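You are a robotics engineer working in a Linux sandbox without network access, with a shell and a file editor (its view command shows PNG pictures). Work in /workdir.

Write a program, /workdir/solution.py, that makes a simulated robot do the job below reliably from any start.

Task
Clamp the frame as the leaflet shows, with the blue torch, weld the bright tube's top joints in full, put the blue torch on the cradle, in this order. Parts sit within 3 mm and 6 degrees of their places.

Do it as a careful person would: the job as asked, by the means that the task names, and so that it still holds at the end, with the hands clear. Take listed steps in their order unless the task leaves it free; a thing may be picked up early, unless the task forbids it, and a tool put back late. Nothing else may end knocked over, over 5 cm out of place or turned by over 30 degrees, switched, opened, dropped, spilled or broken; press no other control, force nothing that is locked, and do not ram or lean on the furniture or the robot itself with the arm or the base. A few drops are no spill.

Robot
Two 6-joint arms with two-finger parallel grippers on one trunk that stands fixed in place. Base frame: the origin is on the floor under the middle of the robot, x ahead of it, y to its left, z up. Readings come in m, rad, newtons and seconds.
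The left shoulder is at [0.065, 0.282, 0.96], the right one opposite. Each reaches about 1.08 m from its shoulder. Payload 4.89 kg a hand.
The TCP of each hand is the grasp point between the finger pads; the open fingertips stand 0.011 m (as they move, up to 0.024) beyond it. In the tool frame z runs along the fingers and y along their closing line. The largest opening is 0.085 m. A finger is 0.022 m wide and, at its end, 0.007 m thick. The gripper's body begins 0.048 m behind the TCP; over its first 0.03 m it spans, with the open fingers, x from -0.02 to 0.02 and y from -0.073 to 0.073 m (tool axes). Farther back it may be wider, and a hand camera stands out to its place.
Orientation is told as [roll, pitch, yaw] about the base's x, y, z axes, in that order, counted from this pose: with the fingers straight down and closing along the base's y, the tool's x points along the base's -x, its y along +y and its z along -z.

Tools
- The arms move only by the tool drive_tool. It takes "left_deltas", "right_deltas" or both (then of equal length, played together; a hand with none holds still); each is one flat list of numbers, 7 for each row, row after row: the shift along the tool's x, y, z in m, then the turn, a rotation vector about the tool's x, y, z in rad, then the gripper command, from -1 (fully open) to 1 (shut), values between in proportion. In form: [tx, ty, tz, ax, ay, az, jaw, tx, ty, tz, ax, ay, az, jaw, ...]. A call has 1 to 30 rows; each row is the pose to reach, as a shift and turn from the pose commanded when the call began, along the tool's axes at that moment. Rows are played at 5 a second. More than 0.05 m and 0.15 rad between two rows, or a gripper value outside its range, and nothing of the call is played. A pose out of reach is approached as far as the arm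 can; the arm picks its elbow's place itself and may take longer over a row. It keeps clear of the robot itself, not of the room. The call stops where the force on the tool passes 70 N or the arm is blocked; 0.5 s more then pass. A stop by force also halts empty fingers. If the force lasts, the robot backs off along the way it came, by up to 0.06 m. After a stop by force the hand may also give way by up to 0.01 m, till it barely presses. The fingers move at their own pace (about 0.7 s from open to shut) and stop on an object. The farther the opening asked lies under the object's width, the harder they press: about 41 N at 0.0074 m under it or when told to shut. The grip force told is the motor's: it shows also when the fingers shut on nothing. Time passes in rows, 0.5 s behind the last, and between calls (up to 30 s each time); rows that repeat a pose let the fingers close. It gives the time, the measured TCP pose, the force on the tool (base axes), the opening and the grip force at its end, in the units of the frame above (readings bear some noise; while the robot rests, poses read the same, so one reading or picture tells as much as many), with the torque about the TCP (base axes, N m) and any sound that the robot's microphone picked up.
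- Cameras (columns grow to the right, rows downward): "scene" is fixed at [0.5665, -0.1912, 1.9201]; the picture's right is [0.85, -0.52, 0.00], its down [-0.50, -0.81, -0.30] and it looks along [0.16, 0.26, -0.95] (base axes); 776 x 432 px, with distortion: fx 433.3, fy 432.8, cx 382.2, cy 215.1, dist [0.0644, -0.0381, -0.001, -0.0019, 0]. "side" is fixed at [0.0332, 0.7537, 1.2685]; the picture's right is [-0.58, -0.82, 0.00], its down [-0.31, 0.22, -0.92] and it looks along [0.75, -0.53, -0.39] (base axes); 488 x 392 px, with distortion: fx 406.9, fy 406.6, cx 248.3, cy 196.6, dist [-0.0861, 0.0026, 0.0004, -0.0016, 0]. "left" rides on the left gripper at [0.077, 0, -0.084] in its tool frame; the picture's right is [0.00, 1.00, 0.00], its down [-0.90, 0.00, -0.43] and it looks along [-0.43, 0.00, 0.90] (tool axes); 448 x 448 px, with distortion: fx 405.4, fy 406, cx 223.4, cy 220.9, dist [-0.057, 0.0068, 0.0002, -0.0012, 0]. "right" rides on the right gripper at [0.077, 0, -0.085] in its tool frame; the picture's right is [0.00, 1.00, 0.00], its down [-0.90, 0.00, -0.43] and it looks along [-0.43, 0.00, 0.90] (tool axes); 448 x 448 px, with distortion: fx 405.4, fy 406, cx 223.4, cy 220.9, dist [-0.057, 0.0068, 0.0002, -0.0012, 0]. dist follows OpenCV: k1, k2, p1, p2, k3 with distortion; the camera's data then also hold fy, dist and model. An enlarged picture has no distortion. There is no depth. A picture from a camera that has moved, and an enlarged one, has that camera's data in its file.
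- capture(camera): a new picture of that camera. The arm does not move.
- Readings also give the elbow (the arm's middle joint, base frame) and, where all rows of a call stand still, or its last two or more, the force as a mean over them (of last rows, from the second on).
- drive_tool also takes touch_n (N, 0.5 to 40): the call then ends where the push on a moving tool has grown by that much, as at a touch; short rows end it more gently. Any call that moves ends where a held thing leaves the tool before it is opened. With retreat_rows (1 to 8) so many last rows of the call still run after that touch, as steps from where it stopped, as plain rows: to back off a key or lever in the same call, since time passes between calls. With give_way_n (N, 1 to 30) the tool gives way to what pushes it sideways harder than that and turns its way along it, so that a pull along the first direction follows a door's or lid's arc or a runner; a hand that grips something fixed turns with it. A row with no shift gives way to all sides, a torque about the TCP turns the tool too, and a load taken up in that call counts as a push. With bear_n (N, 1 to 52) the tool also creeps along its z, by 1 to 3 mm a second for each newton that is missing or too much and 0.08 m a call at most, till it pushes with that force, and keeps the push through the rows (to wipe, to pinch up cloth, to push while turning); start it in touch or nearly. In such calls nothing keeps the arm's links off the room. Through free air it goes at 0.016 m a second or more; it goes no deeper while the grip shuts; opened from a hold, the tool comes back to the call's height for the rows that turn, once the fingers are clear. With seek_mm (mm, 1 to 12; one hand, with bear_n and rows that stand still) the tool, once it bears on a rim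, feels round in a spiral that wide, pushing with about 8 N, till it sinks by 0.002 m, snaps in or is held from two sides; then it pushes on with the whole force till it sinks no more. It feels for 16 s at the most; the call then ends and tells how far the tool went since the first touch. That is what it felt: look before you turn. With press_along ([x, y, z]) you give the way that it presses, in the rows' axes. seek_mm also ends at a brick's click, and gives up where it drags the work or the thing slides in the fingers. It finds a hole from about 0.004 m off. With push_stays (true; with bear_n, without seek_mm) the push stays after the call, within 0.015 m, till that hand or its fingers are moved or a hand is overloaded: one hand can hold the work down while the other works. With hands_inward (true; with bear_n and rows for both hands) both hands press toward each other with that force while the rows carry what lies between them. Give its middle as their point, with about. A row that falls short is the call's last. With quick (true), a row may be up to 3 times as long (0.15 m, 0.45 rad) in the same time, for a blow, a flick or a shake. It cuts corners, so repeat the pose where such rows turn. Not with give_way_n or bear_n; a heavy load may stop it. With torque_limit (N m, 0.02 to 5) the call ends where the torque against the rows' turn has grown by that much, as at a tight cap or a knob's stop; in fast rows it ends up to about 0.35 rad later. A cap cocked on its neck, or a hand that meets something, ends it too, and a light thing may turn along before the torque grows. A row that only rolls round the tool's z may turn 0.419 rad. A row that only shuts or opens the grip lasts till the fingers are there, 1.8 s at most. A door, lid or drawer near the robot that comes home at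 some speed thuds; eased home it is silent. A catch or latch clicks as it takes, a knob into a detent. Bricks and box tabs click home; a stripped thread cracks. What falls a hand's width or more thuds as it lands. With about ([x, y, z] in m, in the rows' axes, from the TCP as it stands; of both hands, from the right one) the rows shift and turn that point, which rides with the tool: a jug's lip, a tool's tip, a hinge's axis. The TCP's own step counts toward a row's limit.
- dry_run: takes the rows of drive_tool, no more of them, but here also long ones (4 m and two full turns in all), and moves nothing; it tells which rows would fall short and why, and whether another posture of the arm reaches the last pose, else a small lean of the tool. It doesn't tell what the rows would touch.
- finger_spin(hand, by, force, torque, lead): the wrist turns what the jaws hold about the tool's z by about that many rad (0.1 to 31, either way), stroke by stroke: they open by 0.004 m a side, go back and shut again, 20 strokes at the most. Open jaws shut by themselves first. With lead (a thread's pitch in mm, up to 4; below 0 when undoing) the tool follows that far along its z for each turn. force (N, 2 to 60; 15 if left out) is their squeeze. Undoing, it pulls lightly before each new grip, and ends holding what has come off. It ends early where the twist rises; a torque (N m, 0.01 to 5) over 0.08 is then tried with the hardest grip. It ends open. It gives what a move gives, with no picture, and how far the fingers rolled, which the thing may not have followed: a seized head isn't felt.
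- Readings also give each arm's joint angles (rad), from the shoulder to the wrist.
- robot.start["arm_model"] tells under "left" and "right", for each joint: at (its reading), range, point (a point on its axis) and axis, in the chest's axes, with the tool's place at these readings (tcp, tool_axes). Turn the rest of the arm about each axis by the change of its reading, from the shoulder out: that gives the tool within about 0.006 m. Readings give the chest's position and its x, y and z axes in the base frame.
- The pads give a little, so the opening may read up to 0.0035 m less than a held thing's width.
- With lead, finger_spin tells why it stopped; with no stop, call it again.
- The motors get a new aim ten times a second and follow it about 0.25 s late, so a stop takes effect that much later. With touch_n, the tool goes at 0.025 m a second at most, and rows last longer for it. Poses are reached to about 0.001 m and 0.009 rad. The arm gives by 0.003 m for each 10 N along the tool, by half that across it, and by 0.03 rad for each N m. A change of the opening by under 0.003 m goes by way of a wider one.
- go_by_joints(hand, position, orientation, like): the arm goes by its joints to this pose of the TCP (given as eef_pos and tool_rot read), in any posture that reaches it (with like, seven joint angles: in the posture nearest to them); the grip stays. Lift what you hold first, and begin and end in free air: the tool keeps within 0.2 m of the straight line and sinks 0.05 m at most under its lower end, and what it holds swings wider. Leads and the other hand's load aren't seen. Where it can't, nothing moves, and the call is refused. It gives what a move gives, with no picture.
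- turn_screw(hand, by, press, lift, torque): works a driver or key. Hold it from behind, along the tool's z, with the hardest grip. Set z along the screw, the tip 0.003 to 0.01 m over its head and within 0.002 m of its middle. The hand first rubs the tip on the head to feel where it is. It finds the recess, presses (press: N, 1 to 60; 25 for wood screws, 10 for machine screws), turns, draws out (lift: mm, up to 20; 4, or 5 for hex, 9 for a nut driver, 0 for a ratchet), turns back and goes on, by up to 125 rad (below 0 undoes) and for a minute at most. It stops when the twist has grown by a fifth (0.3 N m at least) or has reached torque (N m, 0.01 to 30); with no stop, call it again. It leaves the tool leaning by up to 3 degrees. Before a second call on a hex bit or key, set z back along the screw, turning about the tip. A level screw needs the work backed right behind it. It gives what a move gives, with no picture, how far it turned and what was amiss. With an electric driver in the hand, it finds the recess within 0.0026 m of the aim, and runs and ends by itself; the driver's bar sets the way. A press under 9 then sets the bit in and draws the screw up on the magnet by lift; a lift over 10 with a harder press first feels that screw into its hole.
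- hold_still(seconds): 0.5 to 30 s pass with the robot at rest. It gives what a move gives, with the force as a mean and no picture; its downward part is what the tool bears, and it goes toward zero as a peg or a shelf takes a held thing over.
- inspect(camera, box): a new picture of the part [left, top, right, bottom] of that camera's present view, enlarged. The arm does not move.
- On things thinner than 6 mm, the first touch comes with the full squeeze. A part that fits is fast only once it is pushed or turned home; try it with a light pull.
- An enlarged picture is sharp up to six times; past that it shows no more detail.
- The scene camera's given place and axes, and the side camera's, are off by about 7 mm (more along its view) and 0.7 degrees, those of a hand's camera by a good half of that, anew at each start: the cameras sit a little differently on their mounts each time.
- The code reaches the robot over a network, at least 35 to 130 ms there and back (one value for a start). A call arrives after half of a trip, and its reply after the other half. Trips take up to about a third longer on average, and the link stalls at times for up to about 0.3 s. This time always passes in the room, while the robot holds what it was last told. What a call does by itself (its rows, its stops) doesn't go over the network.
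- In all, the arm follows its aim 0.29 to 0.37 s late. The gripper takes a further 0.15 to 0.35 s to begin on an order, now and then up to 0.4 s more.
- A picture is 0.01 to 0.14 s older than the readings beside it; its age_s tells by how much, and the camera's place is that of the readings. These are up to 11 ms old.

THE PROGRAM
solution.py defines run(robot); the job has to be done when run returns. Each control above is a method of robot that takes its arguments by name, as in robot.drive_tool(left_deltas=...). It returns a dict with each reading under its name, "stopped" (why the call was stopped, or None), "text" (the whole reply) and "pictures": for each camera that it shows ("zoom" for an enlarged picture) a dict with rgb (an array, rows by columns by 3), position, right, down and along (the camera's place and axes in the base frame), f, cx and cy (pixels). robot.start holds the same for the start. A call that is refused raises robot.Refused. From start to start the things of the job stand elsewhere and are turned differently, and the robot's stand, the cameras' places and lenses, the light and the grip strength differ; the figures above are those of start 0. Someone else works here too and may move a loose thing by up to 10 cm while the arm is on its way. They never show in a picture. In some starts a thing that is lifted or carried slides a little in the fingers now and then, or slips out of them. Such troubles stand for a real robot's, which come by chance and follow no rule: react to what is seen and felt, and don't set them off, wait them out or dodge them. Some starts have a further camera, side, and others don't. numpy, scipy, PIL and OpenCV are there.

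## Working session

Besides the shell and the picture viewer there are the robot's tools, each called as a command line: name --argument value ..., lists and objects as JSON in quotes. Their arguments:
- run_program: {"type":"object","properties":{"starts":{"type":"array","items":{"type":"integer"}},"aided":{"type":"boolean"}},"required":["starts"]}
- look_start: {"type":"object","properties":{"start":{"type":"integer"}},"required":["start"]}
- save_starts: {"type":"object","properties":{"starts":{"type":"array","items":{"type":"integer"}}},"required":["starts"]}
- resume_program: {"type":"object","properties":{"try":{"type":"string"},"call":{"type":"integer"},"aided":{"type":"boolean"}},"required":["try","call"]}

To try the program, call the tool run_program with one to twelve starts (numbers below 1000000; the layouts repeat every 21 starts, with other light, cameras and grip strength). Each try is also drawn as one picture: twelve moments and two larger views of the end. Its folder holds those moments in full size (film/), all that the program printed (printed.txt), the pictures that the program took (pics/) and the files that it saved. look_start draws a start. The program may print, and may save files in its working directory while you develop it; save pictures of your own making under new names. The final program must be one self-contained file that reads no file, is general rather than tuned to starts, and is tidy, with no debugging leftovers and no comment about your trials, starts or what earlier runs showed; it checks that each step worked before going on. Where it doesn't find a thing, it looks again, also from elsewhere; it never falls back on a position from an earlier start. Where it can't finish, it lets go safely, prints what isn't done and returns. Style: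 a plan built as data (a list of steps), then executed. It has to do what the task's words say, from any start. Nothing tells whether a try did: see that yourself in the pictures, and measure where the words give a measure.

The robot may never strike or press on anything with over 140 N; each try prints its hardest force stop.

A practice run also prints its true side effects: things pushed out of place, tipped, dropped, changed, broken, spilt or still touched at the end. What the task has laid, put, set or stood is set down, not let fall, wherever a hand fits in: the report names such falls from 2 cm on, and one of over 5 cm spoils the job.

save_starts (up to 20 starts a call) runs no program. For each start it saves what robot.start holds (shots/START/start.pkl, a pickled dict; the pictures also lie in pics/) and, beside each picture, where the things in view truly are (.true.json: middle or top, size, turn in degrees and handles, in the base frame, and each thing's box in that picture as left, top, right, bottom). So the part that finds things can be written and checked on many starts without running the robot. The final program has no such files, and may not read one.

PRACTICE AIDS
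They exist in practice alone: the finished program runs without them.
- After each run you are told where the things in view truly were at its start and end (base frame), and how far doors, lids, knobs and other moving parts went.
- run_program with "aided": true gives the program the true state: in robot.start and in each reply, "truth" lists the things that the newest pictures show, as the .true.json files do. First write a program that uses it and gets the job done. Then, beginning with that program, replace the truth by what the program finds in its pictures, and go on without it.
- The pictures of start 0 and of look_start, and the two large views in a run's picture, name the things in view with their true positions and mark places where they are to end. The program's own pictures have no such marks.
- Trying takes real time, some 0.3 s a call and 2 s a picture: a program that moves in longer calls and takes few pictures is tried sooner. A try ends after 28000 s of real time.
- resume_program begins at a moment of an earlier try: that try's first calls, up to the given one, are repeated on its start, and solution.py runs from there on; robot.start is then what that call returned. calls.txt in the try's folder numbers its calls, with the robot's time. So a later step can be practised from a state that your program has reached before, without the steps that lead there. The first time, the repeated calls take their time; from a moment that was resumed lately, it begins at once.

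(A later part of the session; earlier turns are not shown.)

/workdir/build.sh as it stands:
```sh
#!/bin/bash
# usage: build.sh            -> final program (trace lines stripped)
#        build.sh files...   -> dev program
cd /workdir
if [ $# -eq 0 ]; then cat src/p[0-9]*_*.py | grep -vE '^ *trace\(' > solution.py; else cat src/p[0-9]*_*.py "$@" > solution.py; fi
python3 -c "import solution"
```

View /workdir/m1.png

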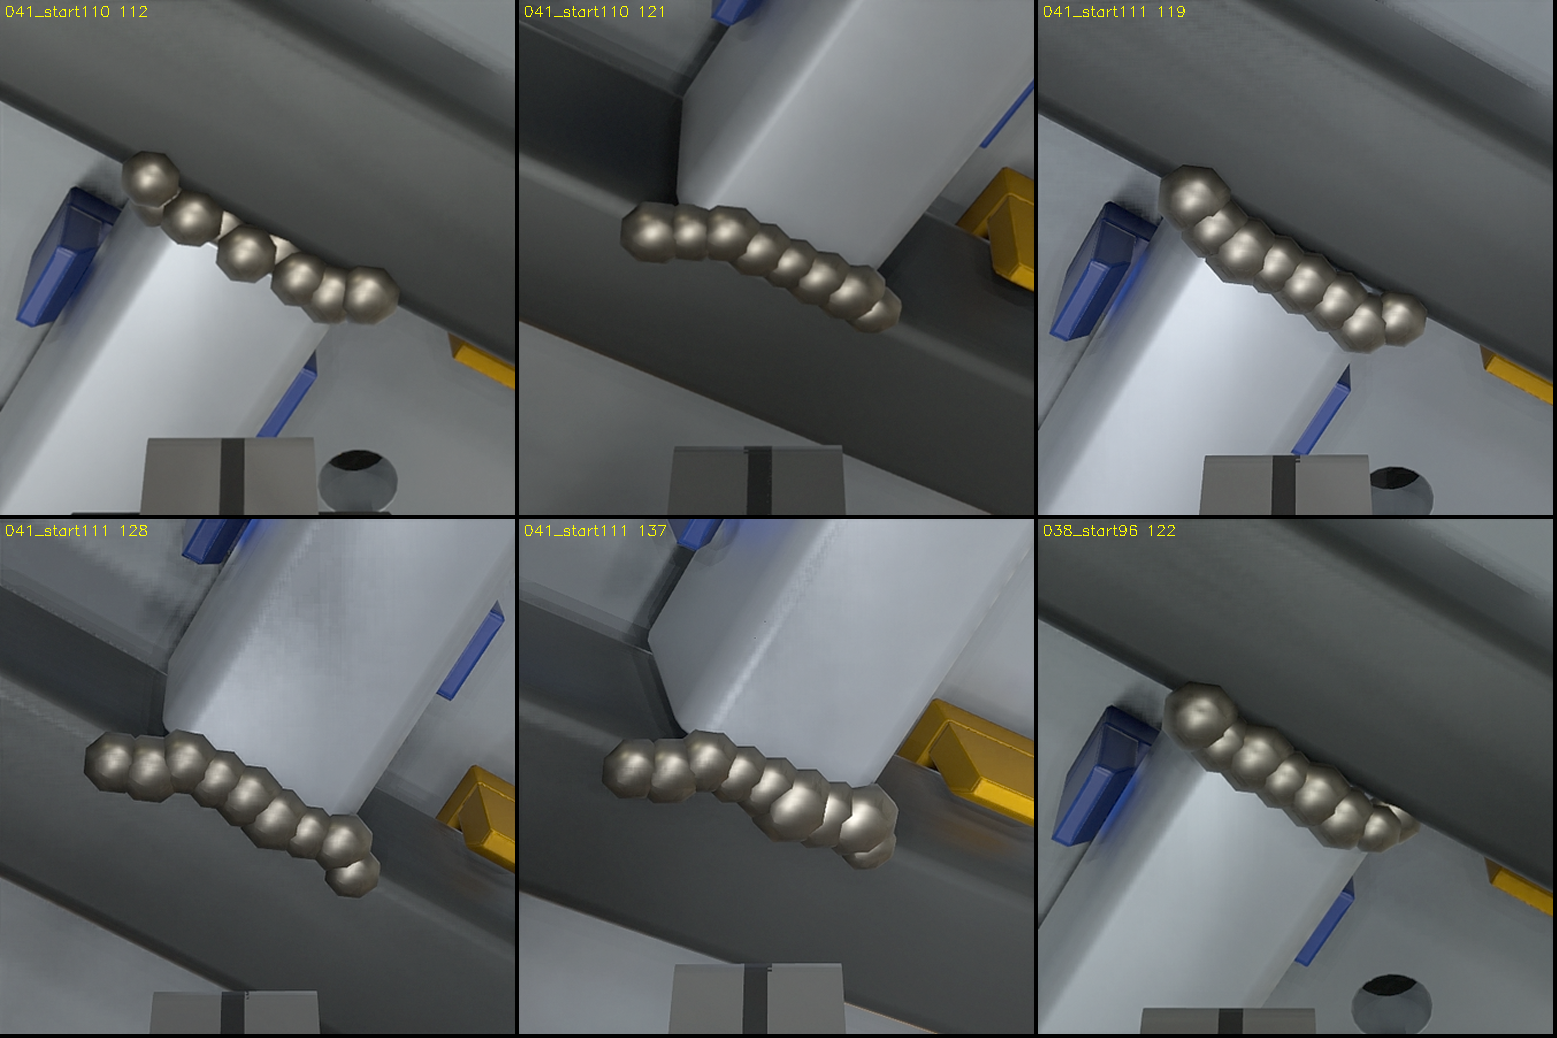

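```bash
cd /workdir && rm -rf src_ctx12 && cp -r src src_ctx12 && ./build.sh && wc solution.py && grep -n "trace\|TAG\|LOG\|pickle\|open(\|truth\|\.number" solution.py; python3 -m pyflakes solution.py 2>&1 | head; awk 'length>120' solution.py; sed -n 1,240p solution.py; tail -n 75 runs/041_start110/calls.txt | head -20 | cut -c1-150
```

```text
  2267  14731 120735 solution.py
python3.13: No module named pyflakes
"""Clamp an H frame in its fixture, weld the tube's top joints and put the torch back.

Lengths are in mm and angles in degrees. A pose is a 4 x 4 matrix in the robot's base frame unless
said otherwise. The bench frame has its origin in the middle of the fixture plate's top, x toward the
leaflet and y along the plate. A box is a pose whose columns are scaled to its half sizes.
"""
import copy
import itertools
from dataclasses import dataclass

import cv2
import numpy as np
from numpy.linalg import inv, norm
from scipy import ndimage
from scipy.optimize import least_squares
from scipy.spatial import ConvexHull
from scipy.spatial.transform import Rotation


class Setback(Exception):
    """An attempt at a step did not work."""


# ---------------------------------------------------------------------------------------- geometry

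UP = np.array([0.0, 0.0, 1.0])
CORNERS = np.array(list(itertools.product((-1.0, 1.0), repeat=3)))
NEXT, LAST = [1, 2, 0], [2, 0, 1]
RUN = 5     # edge points that are matched together


def cross(a, b):
    return a[..., NEXT] * b[..., LAST] - a[..., LAST] * b[..., NEXT]


def shift(x=0.0, y=0.0, z=0.0):
    pose = np.eye(4)
    pose[:3, 3] = x, y, z
    return pose


def turn(axis, degrees):
    pose = np.eye(4)
    pose[:3, :3] = Rotation.from_euler(axis, degrees, degrees=True).as_matrix()
    return pose


def twist(six):
    """The poses of shifts and rotation vectors."""
    six = np.asarray(six, float)
    pose = np.zeros(six.shape[:-1] + (4, 4))
    pose[..., :3, :3] = Rotation.from_rotvec(six[..., 3:], degrees=True).as_matrix()
    pose[..., :3, 3], pose[..., 3, 3] = six[..., :3], 1
    return pose


def untwist(pose):
    return np.r_[pose[:3, 3], Rotation.from_matrix(pose[:3, :3]).as_rotvec(degrees=True)]


def apart(a, b):
    """Distance and angle between two poses."""
    six = untwist(inv(a) @ b)
    return norm(six[:3]), norm(six[3:])


def unit(vectors):
    return vectors / np.maximum(norm(vectors, axis=-1, keepdims=True), 1e-9)


def frame(origin, z, x):
    """Poses with the given z axis and their x axis as near to x as can be."""
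    origin, z, x = np.broadcast_arrays(origin, unit(np.asarray(z, float)), np.asarray(x, float))
    y = unit(cross(z, x))
    pose = np.zeros(origin.shape[:-1] + (4, 4))
    pose[..., :3, :] = np.stack([cross(y, z), y, z, origin], axis=-1)
    pose[..., 3, 3] = 1
    return pose


def apply(pose, points):
    return np.asarray(points, float) @ pose[:3, :3].T + pose[:3, 3]


def straight(start, goal, step, angle=7.0):
    """Evenly spaced poses after start, up to goal."""
    six = untwist(inv(start) @ goal)
    count = int(np.ceil(max(norm(six[:3]) / step, norm(six[3:]) / angle, 1)))
    return [start @ twist(six * k / count) for k in range(1, count + 1)]


def box(x0, x1, y0, y1, z0, z1):
    centre = shift((x0 + x1) / 2, (y0 + y1) / 2, (z0 + z1) / 2)
    return centre @ np.diag([abs(x1 - x0) / 2, abs(y1 - y0) / 2, abs(z1 - z0) / 2, 1])


def rod(start, end, radius, extra=0.0):
    """Square boxes from start to end, reaching past both by extra."""
    start, end = np.asarray(start, float), np.asarray(end, float)
    boxes = frame((start + end) / 2, end - start, np.array([0.001, 0.002, 1.0]))
    boxes[..., :3, :2] *= radius
    boxes[..., :3, 2] *= norm(end - start, axis=-1, keepdims=True) / 2 + extra
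    return boxes


def grown(boxes, margin):
    boxes = boxes.copy()
    boxes[..., :3, :3] *= 1 + margin / norm(boxes[..., :3, :3], axis=-2, keepdims=True)
    return boxes


def separation(a, b):
    """The widest gap between pairs of boxes along any separating axis; below zero where they overlap."""
    half_a, half_b = norm(a[:, :3, :3], axis=1), norm(b[:, :3, :3], axis=1)
    axes_a = (a[:, :3, :3] / half_a[:, None]).transpose(0, 2, 1)
    turned = axes_a @ (b[:, :3, :3] / half_b[:, None])
    between, size = axes_a @ (b[:, :3, 3:] - a[:, :3, 3:]), np.abs(turned)
    half_a, half_b = half_a[:, :, None], half_b[:, None]
    faces_a = np.abs(between) - half_a - (size * half_b).sum(2, keepdims=True)
    faces_b = np.abs((turned * between).sum(1, keepdims=True)) - half_b - (size * half_a).sum(1, keepdims=True)
    edges = (np.abs(between[:, LAST] * turned[:, NEXT] - between[:, NEXT] * turned[:, LAST])
             - half_a[:, NEXT] * size[:, LAST] - half_a[:, LAST] * size[:, NEXT]
             - half_b[..., NEXT] * size[..., LAST] - half_b[..., LAST] * size[..., NEXT])
    edges = np.where(size < 0.9999, edges / np.sqrt(np.maximum(1 - size ** 2, 1e-6)), -np.inf)
    return np.maximum(np.maximum(faces_a, faces_b), edges).max((1, 2))


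def clearance(moving, fixed, enough=16.0):
    """For each set of moving boxes, its least separation from the fixed ones, up to enough."""
    centres, spans = moving[..., :3, 3], np.abs(moving[..., :3, :3]).sum(-1) + enough
    places, sizes = fixed[:, :3, 3], np.abs(fixed[:, :3, :3]).sum(-1)
    low, high = (centres - spans).min(1, keepdims=True), (centres + spans).max(1, keepdims=True)
    sets, others = np.nonzero(((low < places + sizes) & (high > places - sizes)).all(-1))
    near = np.abs(centres[sets] - places[others, None]) < spans[sets] + sizes[others, None]
    pairs, members = np.nonzero(near.all(-1))
    least = np.full(len(moving), float(enough))
    np.minimum.at(least, sets[pairs], separation(moving[sets[pairs], members], fixed[others[pairs]]))
    return least


def inside(points, boxes):
    """For each box, which of the points lie in it."""
    local = inv(boxes)
    return np.abs(points @ local[:, :3, :3].transpose(0, 2, 1) + local[:, None, :3, 3]).max(-1) < 1


def hidden(eye, points, boxes):
    """Which points have one of the boxes between them and the eye."""
    local = inv(boxes)
    origin = (local[:, :3, :3] @ eye + local[:, :3, 3])[:, None]
    rays = (points - eye) @ local[:, :3, :3].transpose(0, 2, 1) + 1e-12
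    low, high = (-1 - origin) / rays, (1 - origin) / rays
    enter, leave = np.minimum(low, high).max(-1), np.maximum(low, high).min(-1)
    return ((enter < leave) & (enter < 1) & (leave > 0)).any(0)


class Shape:
    """A body made of convex pieces, with points along its edges for fitting it to pictures.

    Pieces for which no hue is given only hide the others. Edges that bend by less than crease show in outline alone.
    """

    def __init__(self, pieces, hues, crease, spacing=1.5):
        self.pieces, self.crease = [np.asarray(piece, float) for piece in pieces], np.cos(np.radians(crease))
        self.corners = np.concatenate(self.pieces)
        self.middle = (self.corners.min(0) + self.corners.max(0)) / 2
        self.radius = norm(self.corners - self.middle, axis=1).max()
        hulls = [ConvexHull(piece) for piece in self.pieces]
        self.planes = [np.unique(hull.equations.round(6), axis=0) for hull in hulls]
        samples = []
        for hull, hue in zip(hulls, hues):
            for start, end, one, other in self._edges(hull):
                runs = int(np.ceil(norm(end - start) / (spacing * RUN)))
                for run in ((np.arange(runs * RUN) + 0.5) / (runs * RUN)).reshape(runs, RUN):
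                    points, along = start + run[:, None] * (end - start), unit(end - start)
                    if not self._seamless(points.mean(0), along, one):
                        samples.append((points, along, one, other, norm(end - start) / runs, hue))
        self.runs, self.along, self.one, self.other, self.lengths, self.hues = map(np.array, zip(*samples))
        self.alike = (np.array(hues)[:, None] == self.hues).all(-1)

    @staticmethod
    def _edges(hull):
        for face, neighbours in enumerate(hull.neighbors):
            for neighbour in neighbours[neighbours > face]:
                one, other = hull.equations[[face, neighbour], :3]
                if one @ other < 0.999:
                    ends = np.intersect1d(hull.simplices[face], hull.simplices[neighbour])
                    yield *hull.points[ends], one, other

    def _seamless(self, point, along, normal):
        """Whether an edge is buried in the body or lies flush in a face."""
        angles = np.radians(np.arange(5, 360, 10))[:, None]
        ring = point + 0.2 * (np.cos(angles) * normal + np.sin(angles) * cross(along, normal))
        inside = np.any([(ring @ p[:, :3].T + p[:, 3] < 0).all(1) for p in self.planes], axis=0).sum()
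        return inside in (len(ring), len(ring) / 2)

    def _met(self, eye, points, until):
        """For each piece, whether the rays from the eye to the points meet it before that share of the way."""
        met = []
        for planes in self.planes:
            slope = (points - eye) @ planes[:, :3].T + 1e-12
            reach = -(planes[:, :3] @ eye + planes[:, 3]) / slope
            enter = np.where(slope < 0, reach, -np.inf).max(1)
            met.append(enter < np.minimum(np.where(slope > 0, reach, np.inf).min(1), until))
        return np.array(met)

    def visible(self, eye):
        """The runs of edge points seen from the eye, their outward ways and which are on the outline of their hue."""
        middles = self.runs.mean(1)
        sight = unit(eye - middles)
        one, other = (self.one * sight).sum(1) > 0, (self.other * sight).sum(1) > 0
        keep = np.nonzero((one != other) | (one & other & ((self.one * self.other).sum(1) < self.crease)))[0]
        keep = keep[~self._met(eye, middles[keep] + 0.6 * sight[keep], 1).any(0)]
        outward = unit(cross(self.along[keep], sight[keep]))
        outward *= np.sign((outward * (self.one + self.other)[keep]).sum(1, keepdims=True) + 1e-9)
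        behind = self._met(eye, middles[keep] + 0.4 * outward, np.inf)[:len(self.alike)]
        return keep, outward, ~(behind & self.alike[:, keep]).any(0)


def prism(axis, start, end, section):
    """Corners of a section drawn along an axis; the section gives the other two axes in order."""
    return np.array([np.insert(np.array(corner, float), axis, at) for at in (start, end) for corner in section])


def rounded(width, height, radius, facets=3):
    """Corners of a centred rectangle with round corners."""
    return [(sx * (width / 2 - radius + radius * np.cos(a)), sy * (height / 2 - radius + radius * np.sin(a)))
            for sx in (-1, 1) for sy in (-1, 1) for a in np.linspace(0, np.pi / 2, facets + 1)]


def cone(start, end, first, last, sides=12):
    """Corners of a round piece that tapers from one radius to another."""
    axes = frame(np.zeros(3), np.subtract(end, start), np.array([0.3, 1.0, 0.2]))
    angles = np.linspace(0, 2 * np.pi, sides, endpoint=False)[:, None]
    ring = np.cos(angles) * axes[:3, 0] + np.sin(angles) * axes[:3, 1]
    return np.concatenate([start + first * ring, end + last * ring])


# ------------------------------------------------------------------------------------------ things

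283 651.5 s drive_tool
284 654.2 s drive_tool
285 655.6 s drive_tool
286 659.5 s drive_tool
287 659.6 s inspect
288 659.7 s inspect
289 663.7 s drive_tool
290 663.8 s inspect
291 665.8 s inspect
292 668.7 s drive_tool
293 668.8 s inspect
294 675.0 s drive_tool
295 676.2 s drive_tool
296 678.0 s drive_tool
297 682.2 s drive_tool
298 684.1 s drive_tool
299 686.0 s drive_tool
300 686.1 s inspect
301 688.0 s drive_tool
302 688.1 s inspect
```

```bash
cd /workdir && cat src/p6_move.py src/p7_survey.py | grep -vE '^ *trace\('
```

```text
# ------------------------------------------------------------------------------- moving and looking

class Mover:
    """Moves the hands through the cell, clear of all that is known to be in it, and points their cameras."""

    def __init__(self, robot):
        self.arms = Arms(robot)
        self.cameras = Cameras(robot, self.arms)
        self.cell = Cell({hand: self.arms.shoulder(hand) for hand in HANDS})
        self.loads = dict.fromkeys(HANDS)

    def riding(self, hand):
        """The boxes of a hand and of its load, in the tool frame."""
        boxes, load = hand_boxes(np.clip(self.arms.opening(hand), 0, FULL_OPENING)), self.loads[hand]
        return boxes if load is None else np.concatenate([boxes, load.boxes()])

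    def limb(self, hand):
        tool = self.arms.tool(hand)
        return np.concatenate([tool @ self.riding(hand), self.cell.posture(hand, tool).boxes()])

    def obstacles(self, hand, but=None):
        return np.concatenate([self.cell.obstacles(but), grown(self.limb(OTHER[hand]), 4)])

    def try_travel(self, hand, goal):
        """Go to a tool pose by a free way, if there is one."""
        cell, start, load = self.cell, self.arms.aims[hand], self.loads[hand]
        boxes, obstacles = self.riding(hand), self.obstacles(hand)
        way_out, way_in = ([end, *(cell.way_out(hand, end, boxes, obstacles, or_stay=True) or [])]
                           for end in (start, goal))
        way = cell.route(hand, way_out[-1], way_in[-1], boxes, obstacles, load and load.pose)
        if way is None:
            return False
        self.arms.glide(hand, way_out[1:])
        track = []
        for a, b in zip(way, way[1:]):
            roomy = cell.room(hand, cell.leg(hand, a, b, 20), boxes, obstacles, -5).min() > 11
            leg = cell.leg(hand, a, b, 22 if not roomy else 32 if load else 44)
            track += [*leg, leg[-1], leg[-1]]
        self.arms.drive({hand: track[:-1]})
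        self.arms.glide(hand, way_in[-2::-1] if way_in[1:] else [], 10)
        return True

    def travel(self, hand, goal):
        if not self.try_travel(hand, goal):
            raise Setback(f"no free way for the {hand} hand")

    def parking(self, hand):
        return frame(self.cell.shoulders[hand] + (340, SIDE[hand] * 130, 90), -UP, (-1, 0, 0))

    def park(self, *hands):
        """Take hands out of the way of the work and of the camera overhead; tells whether any had to move."""
        away = [hand for hand in hands if apart(self.arms.aims[hand], self.parking(hand))[0] > 10]
        for hand in [hand for hand in away if not self.try_travel(hand, self.parking(hand))]:
            self.travel(hand, self.parking(hand))
        return bool(away)

    def view(self, camera, points=None, margin=0.0):
        tools = {hand: self.arms.tool(hand) for hand in HANDS}
        body = [np.concatenate([tool @ hand_boxes(self.arms.opening(hand)), self.cell.posture(hand, tool).boxes()])
                for hand, tool in tools.items()]
        return self.cameras.view(camera, np.concatenate(body), points, margin)

    def vantage(self, hand, points, distances, earlier=(), but=None, roll=None):
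        """Bring a hand's camera to where it sees the points from another side than the earlier views did."""
        mount, target, start = self.cameras.mounts[hand], points.mean(0), self.arms.aims[hand]
        blockers = np.concatenate([self.cell.obstacles(but), self.limb(OTHER[hand])])
        blockers = blockers[~inside(points, blockers).any(1)]
        boxes, obstacles = self.riding(hand), self.obstacles(hand)
        tools, costs = self.cell.viewpoints(hand, mount, points, distances, boxes, obstacles, blockers)
        for view in earlier:
            cosines = unit((tools @ mount)[:, :3, 3] - target) @ unit(view.eye - target)
            costs += np.maximum(45 - np.degrees(np.arccos(cosines.clip(-1, 1))), 0) / 7
        rolls = self.cell.posture(hand, tools).roll
        costs += norm(tools[:, :3, 3] - start[:3, 3], axis=1) / 500
        wanted, cheap = (self.cell.posture(hand, start).roll, 200) if roll is None else (roll, 20)
        costs += np.abs(rolls - wanted) / cheap
        return any(self.try_travel(hand, tool) for tool in tools[np.argsort(costs)[:6]])


# --------------------------------------------------------------------------------- knowing the cell

STOCK = {NEST: 4, BEAM: 2, TUBE: 1, TORCH: 1}
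WORKTOP = ((-245, 270), (-560, 640))      # the part of the table on which parts are looked for
ON_A_LEVEL = (4, 3, 0.1, 0.05, 0.05, 1.5)   # the slack of a bar that lies flat, in its own axes


class Surveyor(Mover):
    """Finds the fixture and the things around it."""

    def in_bench(self, points):
        return apply(self.cell.bench, points)

    def blockers(self, but=None):
        """What may hide a part from a camera."""
        return np.concatenate([self.cell.bench @ grown(PLATE[None], -1), self.cell.obstacles(but)[3:]])

    def yellow(self, but=None):
        nests = [part.boxes() for part in self.cell.loose + self.cell.fitted if part.kind is NEST and part is not but]
        return np.concatenate([grown(self.cell.cradle_boxes(), 4), *nests])

    def looks(self):
        """Views of the worktop, each with its camera: from overhead first, then from the hands, held high."""
        self.park(*HANDS)
        yield "scene", self.view("scene")
        for hand in HANDS:
            for y in (140, 400):
                if self.try_travel(hand, self.cell.bench @ frame((-170, SIDE[hand] * y, 360), -UP, (-1, 0, 0))):
                    yield hand, self.view(hand)
            self.park(hand)

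    def find_fixture(self):
        """Find the plate, and the leaflet and the cradle beside it; calibrate all cameras by the plate's holes."""
        cell = self.cell
        found = next(filter(None, (find_holes(view, WITHIN_REACH, 450) for _, view in self.looks())), None)
        if found is None:
            raise Setback("the fixture plate is not in sight")
        cell.bench = found[2]
        self.find_leaflet()
        self.find_cradle()
        sightings = self.sight_holes("scene", 60)
        for hand in HANDS:
            earlier = []
            for roll in (-10, -100, 0, 90, -60, 50):
                if len(earlier) < 4 and self.vantage(hand, self.in_bench(HOLES), (300, 340), earlier, roll=roll):
                    new = self.sight_holes(hand, 25)
                    earlier += [view for _, view, _, _ in new]
                    sightings += new
            self.park(hand)
        if len(sightings) < 6:
            raise Setback("the cameras do not see the plate's holes")
        bench, corrections, error = calibrate(sightings, cell.bench)
        if error > 0.5 or not set(HANDS) <= set(corrections):
            raise Setback("the cameras do not agree on the plate's holes")
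        for camera, correction in corrections.items():
            self.cameras.mounts[camera] = self.cameras.mounts[camera] @ correction
        cell.leaflet, cell.bench = bench @ inv(cell.bench) @ cell.leaflet, bench
        self.find_cradle()

    def find_leaflet(self):
        for _, view in self.looks():
            foot, clear = leaflet_foot(Chart([view], self.cell.bench @ shift(z=TABLE_Z), (125, 440), (-200, 640), 2.0))
            if clear > 0.5:
                self.cell.leaflet = foot @ LEAFLET
                return
        raise Setback("the leaflet's stand is not in sight")

    def find_cradle(self):
        """The cradle stands under the torch, which lies on it at first."""
        cell = self.cell
        for camera, view in self.looks():
            pose = torch_from_above(Chart([view], cell.bench @ shift(z=CRADLE_HEIGHT), *WORKTOP, 2.0), cell.leaflet)
            if pose is not None:
                view = self.view(camera, Part(TORCH, pose).corners(), 30)
                found = search([view], TORCH.shape, pose, cell.leaflet, (4, 3, 0.1, 0.1, 0.1, 1.5), pose)
                if found.support > 0.4:
                    cell.cradle = found.pose
                    cell.loose = [Part(TORCH, found.pose, 1.0)]
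                    return
        raise Setback("the torch is not in sight")

    def sight_holes(self, camera, margin):
        view = self.view(camera, self.in_bench(HOLES), margin)
        found = find_holes(view, self.cell.bench, 170)
        return [] if found is None else [(camera, view, *found[:2])]

    def overhead_views(self):
        self.park(*HANDS)
        return [self.view("scene", self.in_bench([(x, y + dy, TABLE_Z) for x in WORKTOP[0] for dy in (-205, 205)]))
                for y in (-355, 40, 435)]

    def missing(self, kind):
        return STOCK[kind] - sum(part.kind is kind for part in self.cell.loose + self.cell.fitted)

    def survey(self):
        """Bring the list of loose parts up to date; what the camera overhead misses, the hands look for."""
        cell, views = self.cell, self.overhead_views()
        cell.loose = [part for part in cell.loose if not self.has_moved(part, clearest(views, part.centre))]
        self.spot(views)
        if any(map(self.missing, STOCK)):
            for camera, view in self.looks():
                if camera in HANDS:
                    self.spot([view])

    def has_moved(self, part, view):
        """Whether a view shows that a part is not where it was."""
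        blockers = self.blockers(part)
        if view.shows(part.corners(), blockers).mean() < 0.3:
            return False
        found = fit([view], part.kind.shape, part.pose, blockers, (1, 1, 0.5, 1, 1, 1), reaches=(1.5, 1, 0.8))
        return found.support < 0.5 or apart(found.pose, part.pose)[0] > 1.5 + part.doubt

    def spot(self, views):
        """Add the missing parts that the views show to the list."""
        chart = Chart(views, self.cell.bench @ shift(z=TABLE_Z + 25), *WORKTOP, 1.5)
        spotters = {TORCH: self.spot_torch, NEST: self.spot_nest, TUBE: self.spot_bar, BEAM: self.spot_bar}
        for kind, spot in spotters.items():
            while self.missing(kind) and (part := spot(views, chart, kind)):
                self.cell.loose.append(part)

    def on_ground(self, views, point, height):
        """The clearest view of a charted point, and where its ray is at a height over the table or the plate."""
        view = clearest(views, point)
        over_plate = inside(point[None], self.cell.bench @ grown(PLATE[None], 2) @ np.diag([1, 1, 9, 1])).any()
        return view, view.on_level(view.project(point), self.cell.bench[2, 3] + height + (0 if over_plate else TABLE_Z))

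    def spot_torch(self, views, chart, kind):
        pose = torch_from_above(chart, self.cell.leaflet)
        if pose is None:
            return None
        view, middle = self.on_ground(views, apply(pose, HANDLE_MIDDLE), 16.5)
        cradled = apply(self.cell.cradle, HANDLE_MIDDLE)
        if norm(view.on_level(view.project(middle), cradled[2]) - cradled) < 12:
            return Part(kind, self.cell.cradle, 3.0)
        return Part(kind, shift(*middle - apply(pose, HANDLE_MIDDLE)) @ pose, 30.0)

    def spot_nest(self, views, chart, kind):
        masked = np.concatenate([grown(self.yellow(), 3), self.cell.bench @ BACKDROP, self.cell.leaflet])
        point, share = yellowest(chart, masked)
        if share < 0.25:
            return None
        view, point = self.on_ground(views, point, 21)
        found, merit = find_nest([view], point, self.blockers(), self.yellow(), ON_ITS_PINS, (6, 6, 1, 2, 2, 15))
        return Part(kind, found.pose, 3.0)

    def spot_bar(self, views, chart, kind):
        best = (0.15, None)
        for score, pose in bar_poses(chart, kind, grown(self.cell.obstacles()[2:], 2), 4):
            if score > best[0]:
                view, centre = self.on_ground(views, pose[:3, 3], 12.5)
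                pose[:3, 3] = centre
                found = search([view], kind.shape, pose, self.blockers(), ON_A_LEVEL, pose)
                best = max(best, (score * found.support, Part(kind, found.pose, 2.0)), key=lambda option: option[0])
        return best[1]

    def close_views(self, part, hand):
        """Two views of a part from different sides."""
        views, points = [], part.corners()
        for hand in (hand, OTHER[hand]):
            for _ in range(2):
                if len(views) < 2 and self.vantage(hand, points, part.kind.ranges, views, part):
                    views.append(self.view(hand, points, 45))
        if not views:
            raise Setback(f"no camera gets to see the {part.kind.name}")
        return views

    def examine(self, part):
        """Measure a loose part, and those next to it, from close by."""
        hand = "left" if part.centre[1] > 0 else "right"
        self.park(OTHER[hand])
        views, blockers = self.close_views(part, hand), self.blockers(part)
        for found in self.guesses(part, views, blockers):
            if found.support > 0.55:
                break
        else:
            self.cell.loose.remove(part)
            raise Setback(f"the {part.kind.name} is not where it was seen")
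        part.pose, part.doubt = found.pose, 0.5
        for other in self.cell.loose:
            if other.doubt > 1 and all(view.shows(other.corners()).mean() > 0.7 for view in views):
                found = fit(views, other.kind.shape, other.pose, self.blockers(other), (2, 2, 2, 3, 3, 3))
                if found.support > 0.6:
                    other.pose, other.doubt = found.pose, 1.0

    def guesses(self, part, views, blockers):
        """Fits of a part, with ever fewer assumptions on how it lies."""
        if part.kind is NEST:
            for attitudes in (ON_ITS_PINS, ANY_WAY_UP):
                yield find_nest(views, part.centre, blockers, self.yellow(part), attitudes, (6, 6, 9, 15, 15, 15))[0]
        elif part.kind is TORCH:
            yield search(views, TORCH.shape, self.cell.cradle, blockers, (2, 2, 1, 0.1, 0.1, 0.5), self.cell.cradle)
            yield search(views, TORCH.shape, part.pose, blockers, (2, 2, 3, 4, 3, 1), part.pose)
        else:
            yield search(views, part.kind.shape, part.pose, blockers, ON_A_LEVEL, part.pose)
            yield find_propped_bar(views, part.kind, part.pose, blockers, self.cameras.mounts["scene"][:3, 3])


def clearest(views, point):
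    """The view that has a point nearest to its middle."""
    return min(views, key=lambda view: np.abs(view.project(point) / view.size - 0.5).max()
               + hidden(view.eye, point[None], view.body)[0])
```

```bash
cd /workdir && cat src/p8_fit.py src/p8a_clamp.py | grep -vE '^ *trace\('
```

```text
# ------------------------------------------------------------------------------- loading the fixture

# A held part's slack in the tool's axes, where it sits firm and where it has slid.
IN_THE_PADS = ((4, 0.5, 4, 0.7, 6, 0.7), (10, 0.5, 8, 0.7, 14, 0.7))


class Fitter(Surveyor):
    """Takes the loose parts and seats them."""

    def seat(self, kind, place):
        """Bring a part to its place, by way of the table where no one grasp does it."""
        cell, goal = self.cell, self.cell.bench @ place
        for _ in range(5):
            if any(np.allclose(part.pose, goal) for part in cell.fitted):
                return
            self.survey()
            parts = sorted((part for part in cell.loose if part.kind is kind), key=lambda part: cell.effort(part, goal))
            if not parts:
                raise Setback(f"no loose {kind.name} is in sight")
            for part in parts:
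                self.examine(part)
                if self.accept(part, goal):
                    return
                transfer = cell.next_transfer(part, part.pose, goal)
                if transfer:
                    break
            else:
                self.slide_free(parts, goal)
                continue
            self.pick(part, transfer)
            part = self.put(transfer.hand, transfer.target, transfer.final)
            if transfer.final and self.check(part, goal):
                return
        raise Setback(f"the {kind.name} does not get to its place")

    def check_frame(self, seats):
        """Look at the fitted bars once more, and seat again any that has been pushed from its place."""
        self.park(*HANDS)
        for part in [part for part in self.cell.fitted if part.kind is not NEST]:
            if self.has_moved(part, self.view("scene", part.corners(), 25)):
                self.cell.fitted.remove(part)
                self.cell.loose.append(Part(part.kind, part.pose, 2.0))
        for kind, place in seats:
            self.seat(kind, place)

    def accept(self, part, goal):
        """Count a part as fitted if it sits in its place."""
        if not any(np.all(np.less(apart(part.pose @ symmetry, goal), (2.2, 4))) for symmetry in part.kind.symmetries):
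            return False
        self.cell.loose.remove(part)
        self.cell.fitted.append(Part(part.kind, goal))
        return True

    def check(self, part, goal):
        near = [hand for hand in HANDS if norm(self.arms.aims[hand][:3, 3] - part.centre) < 450]
        views = [self.view(hand, part.corners(), 20) for hand in near]
        found = fit(views, part.kind.shape, goal, self.blockers(part), (1.5, 1.5, 1.5, 0.2, 1, 1), goal)
        part.pose = found.pose
        return found.support > 0.45 and self.accept(part, goal)

    def slide_free(self, parts, goal):
        """Drag or push one of the parts over the table to where a hand can lift it."""
        cell, arms = self.cell, self.arms
        for part in parts:
            slide = cell.slide(part, goal)
            if slide:
                hand, opening, way_in, tools, end = slide
                self.approach(hand, opening, way_in, part)
                cell.loose.remove(part)
                arms.grip(hand, 0)
                blocked = arms.drive({hand: tools + tools[-1:]}, touch_n=20)
                arms.grip(hand, opening)
                arms.glide(hand, [shift(*4 * unit((tools[0] - tools[-1])[:3, 3])) @ arms.aims[hand]])
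                cell.loose.append(Part(part.kind, part.pose if blocked else end, 3.0))
                if blocked:
                    raise Setback(f"the {part.kind.name} does not slide")
                return
        raise Setback(f"no hand can take a {parts[0].kind.name}")

    def approach(self, hand, opening, way_in, part=None):
        """Go in gently; where it is for a loose part, after a last look that this is still there."""
        self.park(OTHER[hand])
        self.arms.grip(hand, opening)
        self.travel(hand, way_in[0])
        if part and self.has_moved(part, self.view(hand, part.corners(), 15)):
            self.cell.loose.remove(part)
            raise Setback(f"the {part.kind.name} has moved")
        if self.arms.glide(hand, way_in[1:], 5, touch_n=8):
            self.arms.glide(hand, way_in[:1], 8)
            raise Setback("the hand met something on its way in")

    def pick(self, part, transfer):
        hand, arms = transfer.hand, self.arms
        way_in, way_out = self.cell.pick_ways(part, transfer)
        self.approach(hand, transfer.opening, [*way_in, transfer.source @ transfer.grasp], part)
        arms.grip(hand, 0)
        self.cell.loose.remove(part)
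        if not -3.5 < arms.opening(hand) - transfer.width < 4:
            arms.grip(hand, transfer.opening)
            arms.glide(hand, way_in[::-1])
            raise Setback(f"the fingers did not close well on the {part.kind.name}")
        self.loads[hand] = Part(part.kind, inv(transfer.grasp))
        if arms.glide(hand, way_out[:1], 4, touch_n=25):
            raise Setback(f"the {part.kind.name} does not come up")
        arms.glide(hand, way_out[1:])

    def measure_load(self, hand, helped):
        """See how a part sits in the fingers, with the other hand's camera too if it is to be helped."""
        load = self.loads[hand]
        for slack in IN_THE_PADS:
            held = Part(load.kind, self.arms.tool(hand) @ load.pose)
            views = [self.view(hand, held.corners(), 15)]
            if helped and self.vantage(OTHER[hand], held.corners(), load.kind.ranges, views):
                views.append(self.view(OTHER[hand], held.corners(), 35))
            tool = self.arms.tool(hand)
            near, far = (method(views, load.kind.shape, held.pose, self.blockers(), slack, tool)
                         for method in (fit, search))
            found = far if far.support > near.support + (0.03 if views[1:] else 0.12) else near
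            if found.support > 0.42:
                load.pose = inv(tool) @ found.pose
                if load.kind is TORCH:      # flat pads hold it midway between them and square to their closing line
                    load.pose = frame(*(load.pose[:3, column] * (1, 0, 1) for column in (3, 2, 0)))
                return
        raise Setback(f"the {load.kind.name} is not seen in the fingers")

    def hover(self, hand, target):
        """Hold the load over a target; tells whether that can be done as it sits in the fingers."""
        tool = target @ inv(self.loads[hand].pose)
        way = self.cell.place_way(hand, tool, self.riding(hand), self.obstacles(hand), 0.0)
        if way is None:
            return self.park(OTHER[hand]) and self.hover(hand, target)
        if np.any(np.greater(apart(self.arms.aims[hand], way[-1]), (14, 12))):
            if not self.try_travel(hand, way[0]):
                return False
            way = way[1:]
        if way:
            self.arms.glide(hand, way[-1:] if len(way) > 2 else way)
        return True

    def put(self, hand, target, precisely):
        """Set the load down at the target and let go of it."""
        arms, load = self.arms, self.loads[hand]
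        for _ in range(3):
            if not self.hover(hand, target):
                break
            self.measure_load(hand, precisely or load.kind is not NEST)
            if not self.hover(hand, target):
                break
            tool = target @ inv(load.pose)
            if self.lower(hand, tool, load.kind.entry) < (1.5 if precisely and load.kind is not TORCH else 5):
                return self.release(hand)
            arms.glide(hand, [shift(z=HOVER) @ tool])
        raise Setback(f"the {load.kind.name} cannot be put in its place as it is held")

    def lower(self, hand, tool, entry):
        """Go down till the load bears, and tell how far short of the tool pose that is."""
        arms = self.arms
        arms.glide(hand, [shift(z=entry) @ tool], 6)
        touched = arms.glide(hand, [shift(z=-6) @ tool], 3, touch_n=9)
        if not touched:
            arms.glide(hand, [arms.tool(hand)])
        return arms.tool(hand)[2, 3] - tool[2, 3]

    def release(self, hand):
        arms, load = self.arms, self.loads[hand]
        part = Part(load.kind, arms.tool(hand) @ load.pose, 0.5)
        self.loads[hand] = None
        self.cell.loose.append(part)
        arms.grip(hand, arms.opening(hand) + RELEASE_PLAY)
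        arms.glide(hand, [shift(z=HOVER) @ arms.aims[hand]], 8)
        return part

    def put_aside(self, hand):
        """Set the load down at a free place that suits the way it is held."""
        cell, load = self.cell, self.loads[hand]
        self.park(OTHER[hand])
        for rest in load.kind.rests:
            places, room = cell.resting_places(load, rest)
            places = np.concatenate([places @ symmetry for symmetry in load.kind.symmetries])
            tools = places @ inv(load.pose)
            costs = (cell.ease(hand, tools) - np.tile(room, len(load.kind.symmetries)) / 25
                     + norm(tools[:, :3, 3] - self.arms.aims[hand][:3, 3], axis=1) / 300
                     + np.abs(cell.posture(hand, tools).roll) / 200)
            for index in np.argsort(costs)[:60:5]:
                if np.isfinite(costs[index]) and self.hover(hand, shift(z=8) @ places[index]):
                    self.lower(hand, shift(z=-8) @ tools[index], HOVER)
                    self.release(hand)
                    return
        raise Setback(f"no place to put the {load.kind.name} down")

    def free_hands(self):
        """Forget a load that has slipped out, and put down any but the torch that a failed attempt left in a hand."""
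        for hand, load in self.loads.items():
            if load and self.arms.opening(hand) < 2:
                self.loads[hand] = None
            elif load and load.kind is not TORCH:
                self.put_aside(hand)


# ------------------------------------------------------------------------------------------- clamps

class Clamper(Fitter):
    """Shuts the toggle clamps."""

    def see_lever(self, side):
        """Measure how far a lever leans by the middle of its red handle, from overhead or else from close by."""
        cell, leans = self.cell, np.arange(LEVER_SHUT - 8, LEVER_OPEN + 8, 0.5)
        swing = np.array([apply(cell.bench @ lever_pose(side, lean), LEVER_HANDLE) for lean in leans])
        self.park(*HANDS)
        for camera in ("scene", *HANDS):
            if camera == "scene" or self.vantage(camera, swing[::10], (300, 360)):
                view = self.view(camera, swing, 45)
                scale = view.pixel_size(swing.mean(0))
                for pixels in patches(view.image, RED)[:3]:
                    misses = norm(view.project(swing) - pixels.mean(0), axis=1) * scale
                    if len(pixels) * scale ** 2 > 120 and misses.min() < 7:
                        cell.levers[side] = leans[misses.argmin()]
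                        return cell.levers[side]
        raise Setback("the lever is not in sight")

    def clamp(self, side):
        """Take a lever by its handle and swing it over till it is seen to stay upright; it clicks as it latches."""
        cell, arms, clicks = self.cell, self.arms, self.arms.clicks
        for _ in range(3):
            lean = self.see_lever(side)
            if lean < LEVER_SHUT + (12 if arms.clicks > clicks else 4):
                cell.levers[side] = LEVER_SHUT
                return
            way = cell.lever_way(side)
            if way is None:
                raise Setback("no hand can swing the lever")
            hand, grasp, way_in = way
            self.approach(hand, LEVER_OPENING, way_in)
            arms.grip(hand, 0)
            try:
                leans = np.linspace(lean, LEVER_SHUT - 2.5, 28)
                swing = [cell.bench @ lever_pose(side, passing) @ grasp for passing in leans]
                arms.drive({hand: swing[1:] + swing[-1:] * 2}, touch_n=40)
            finally:
                cell.levers[side] = -untwist(inv(cell.bench @ lever_pose(side, 0)) @ arms.tool(hand) @ inv(grasp))[3]
                arms.grip(hand, LEVER_OPENING)
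        raise Setback("the clamp does not stay shut")
```

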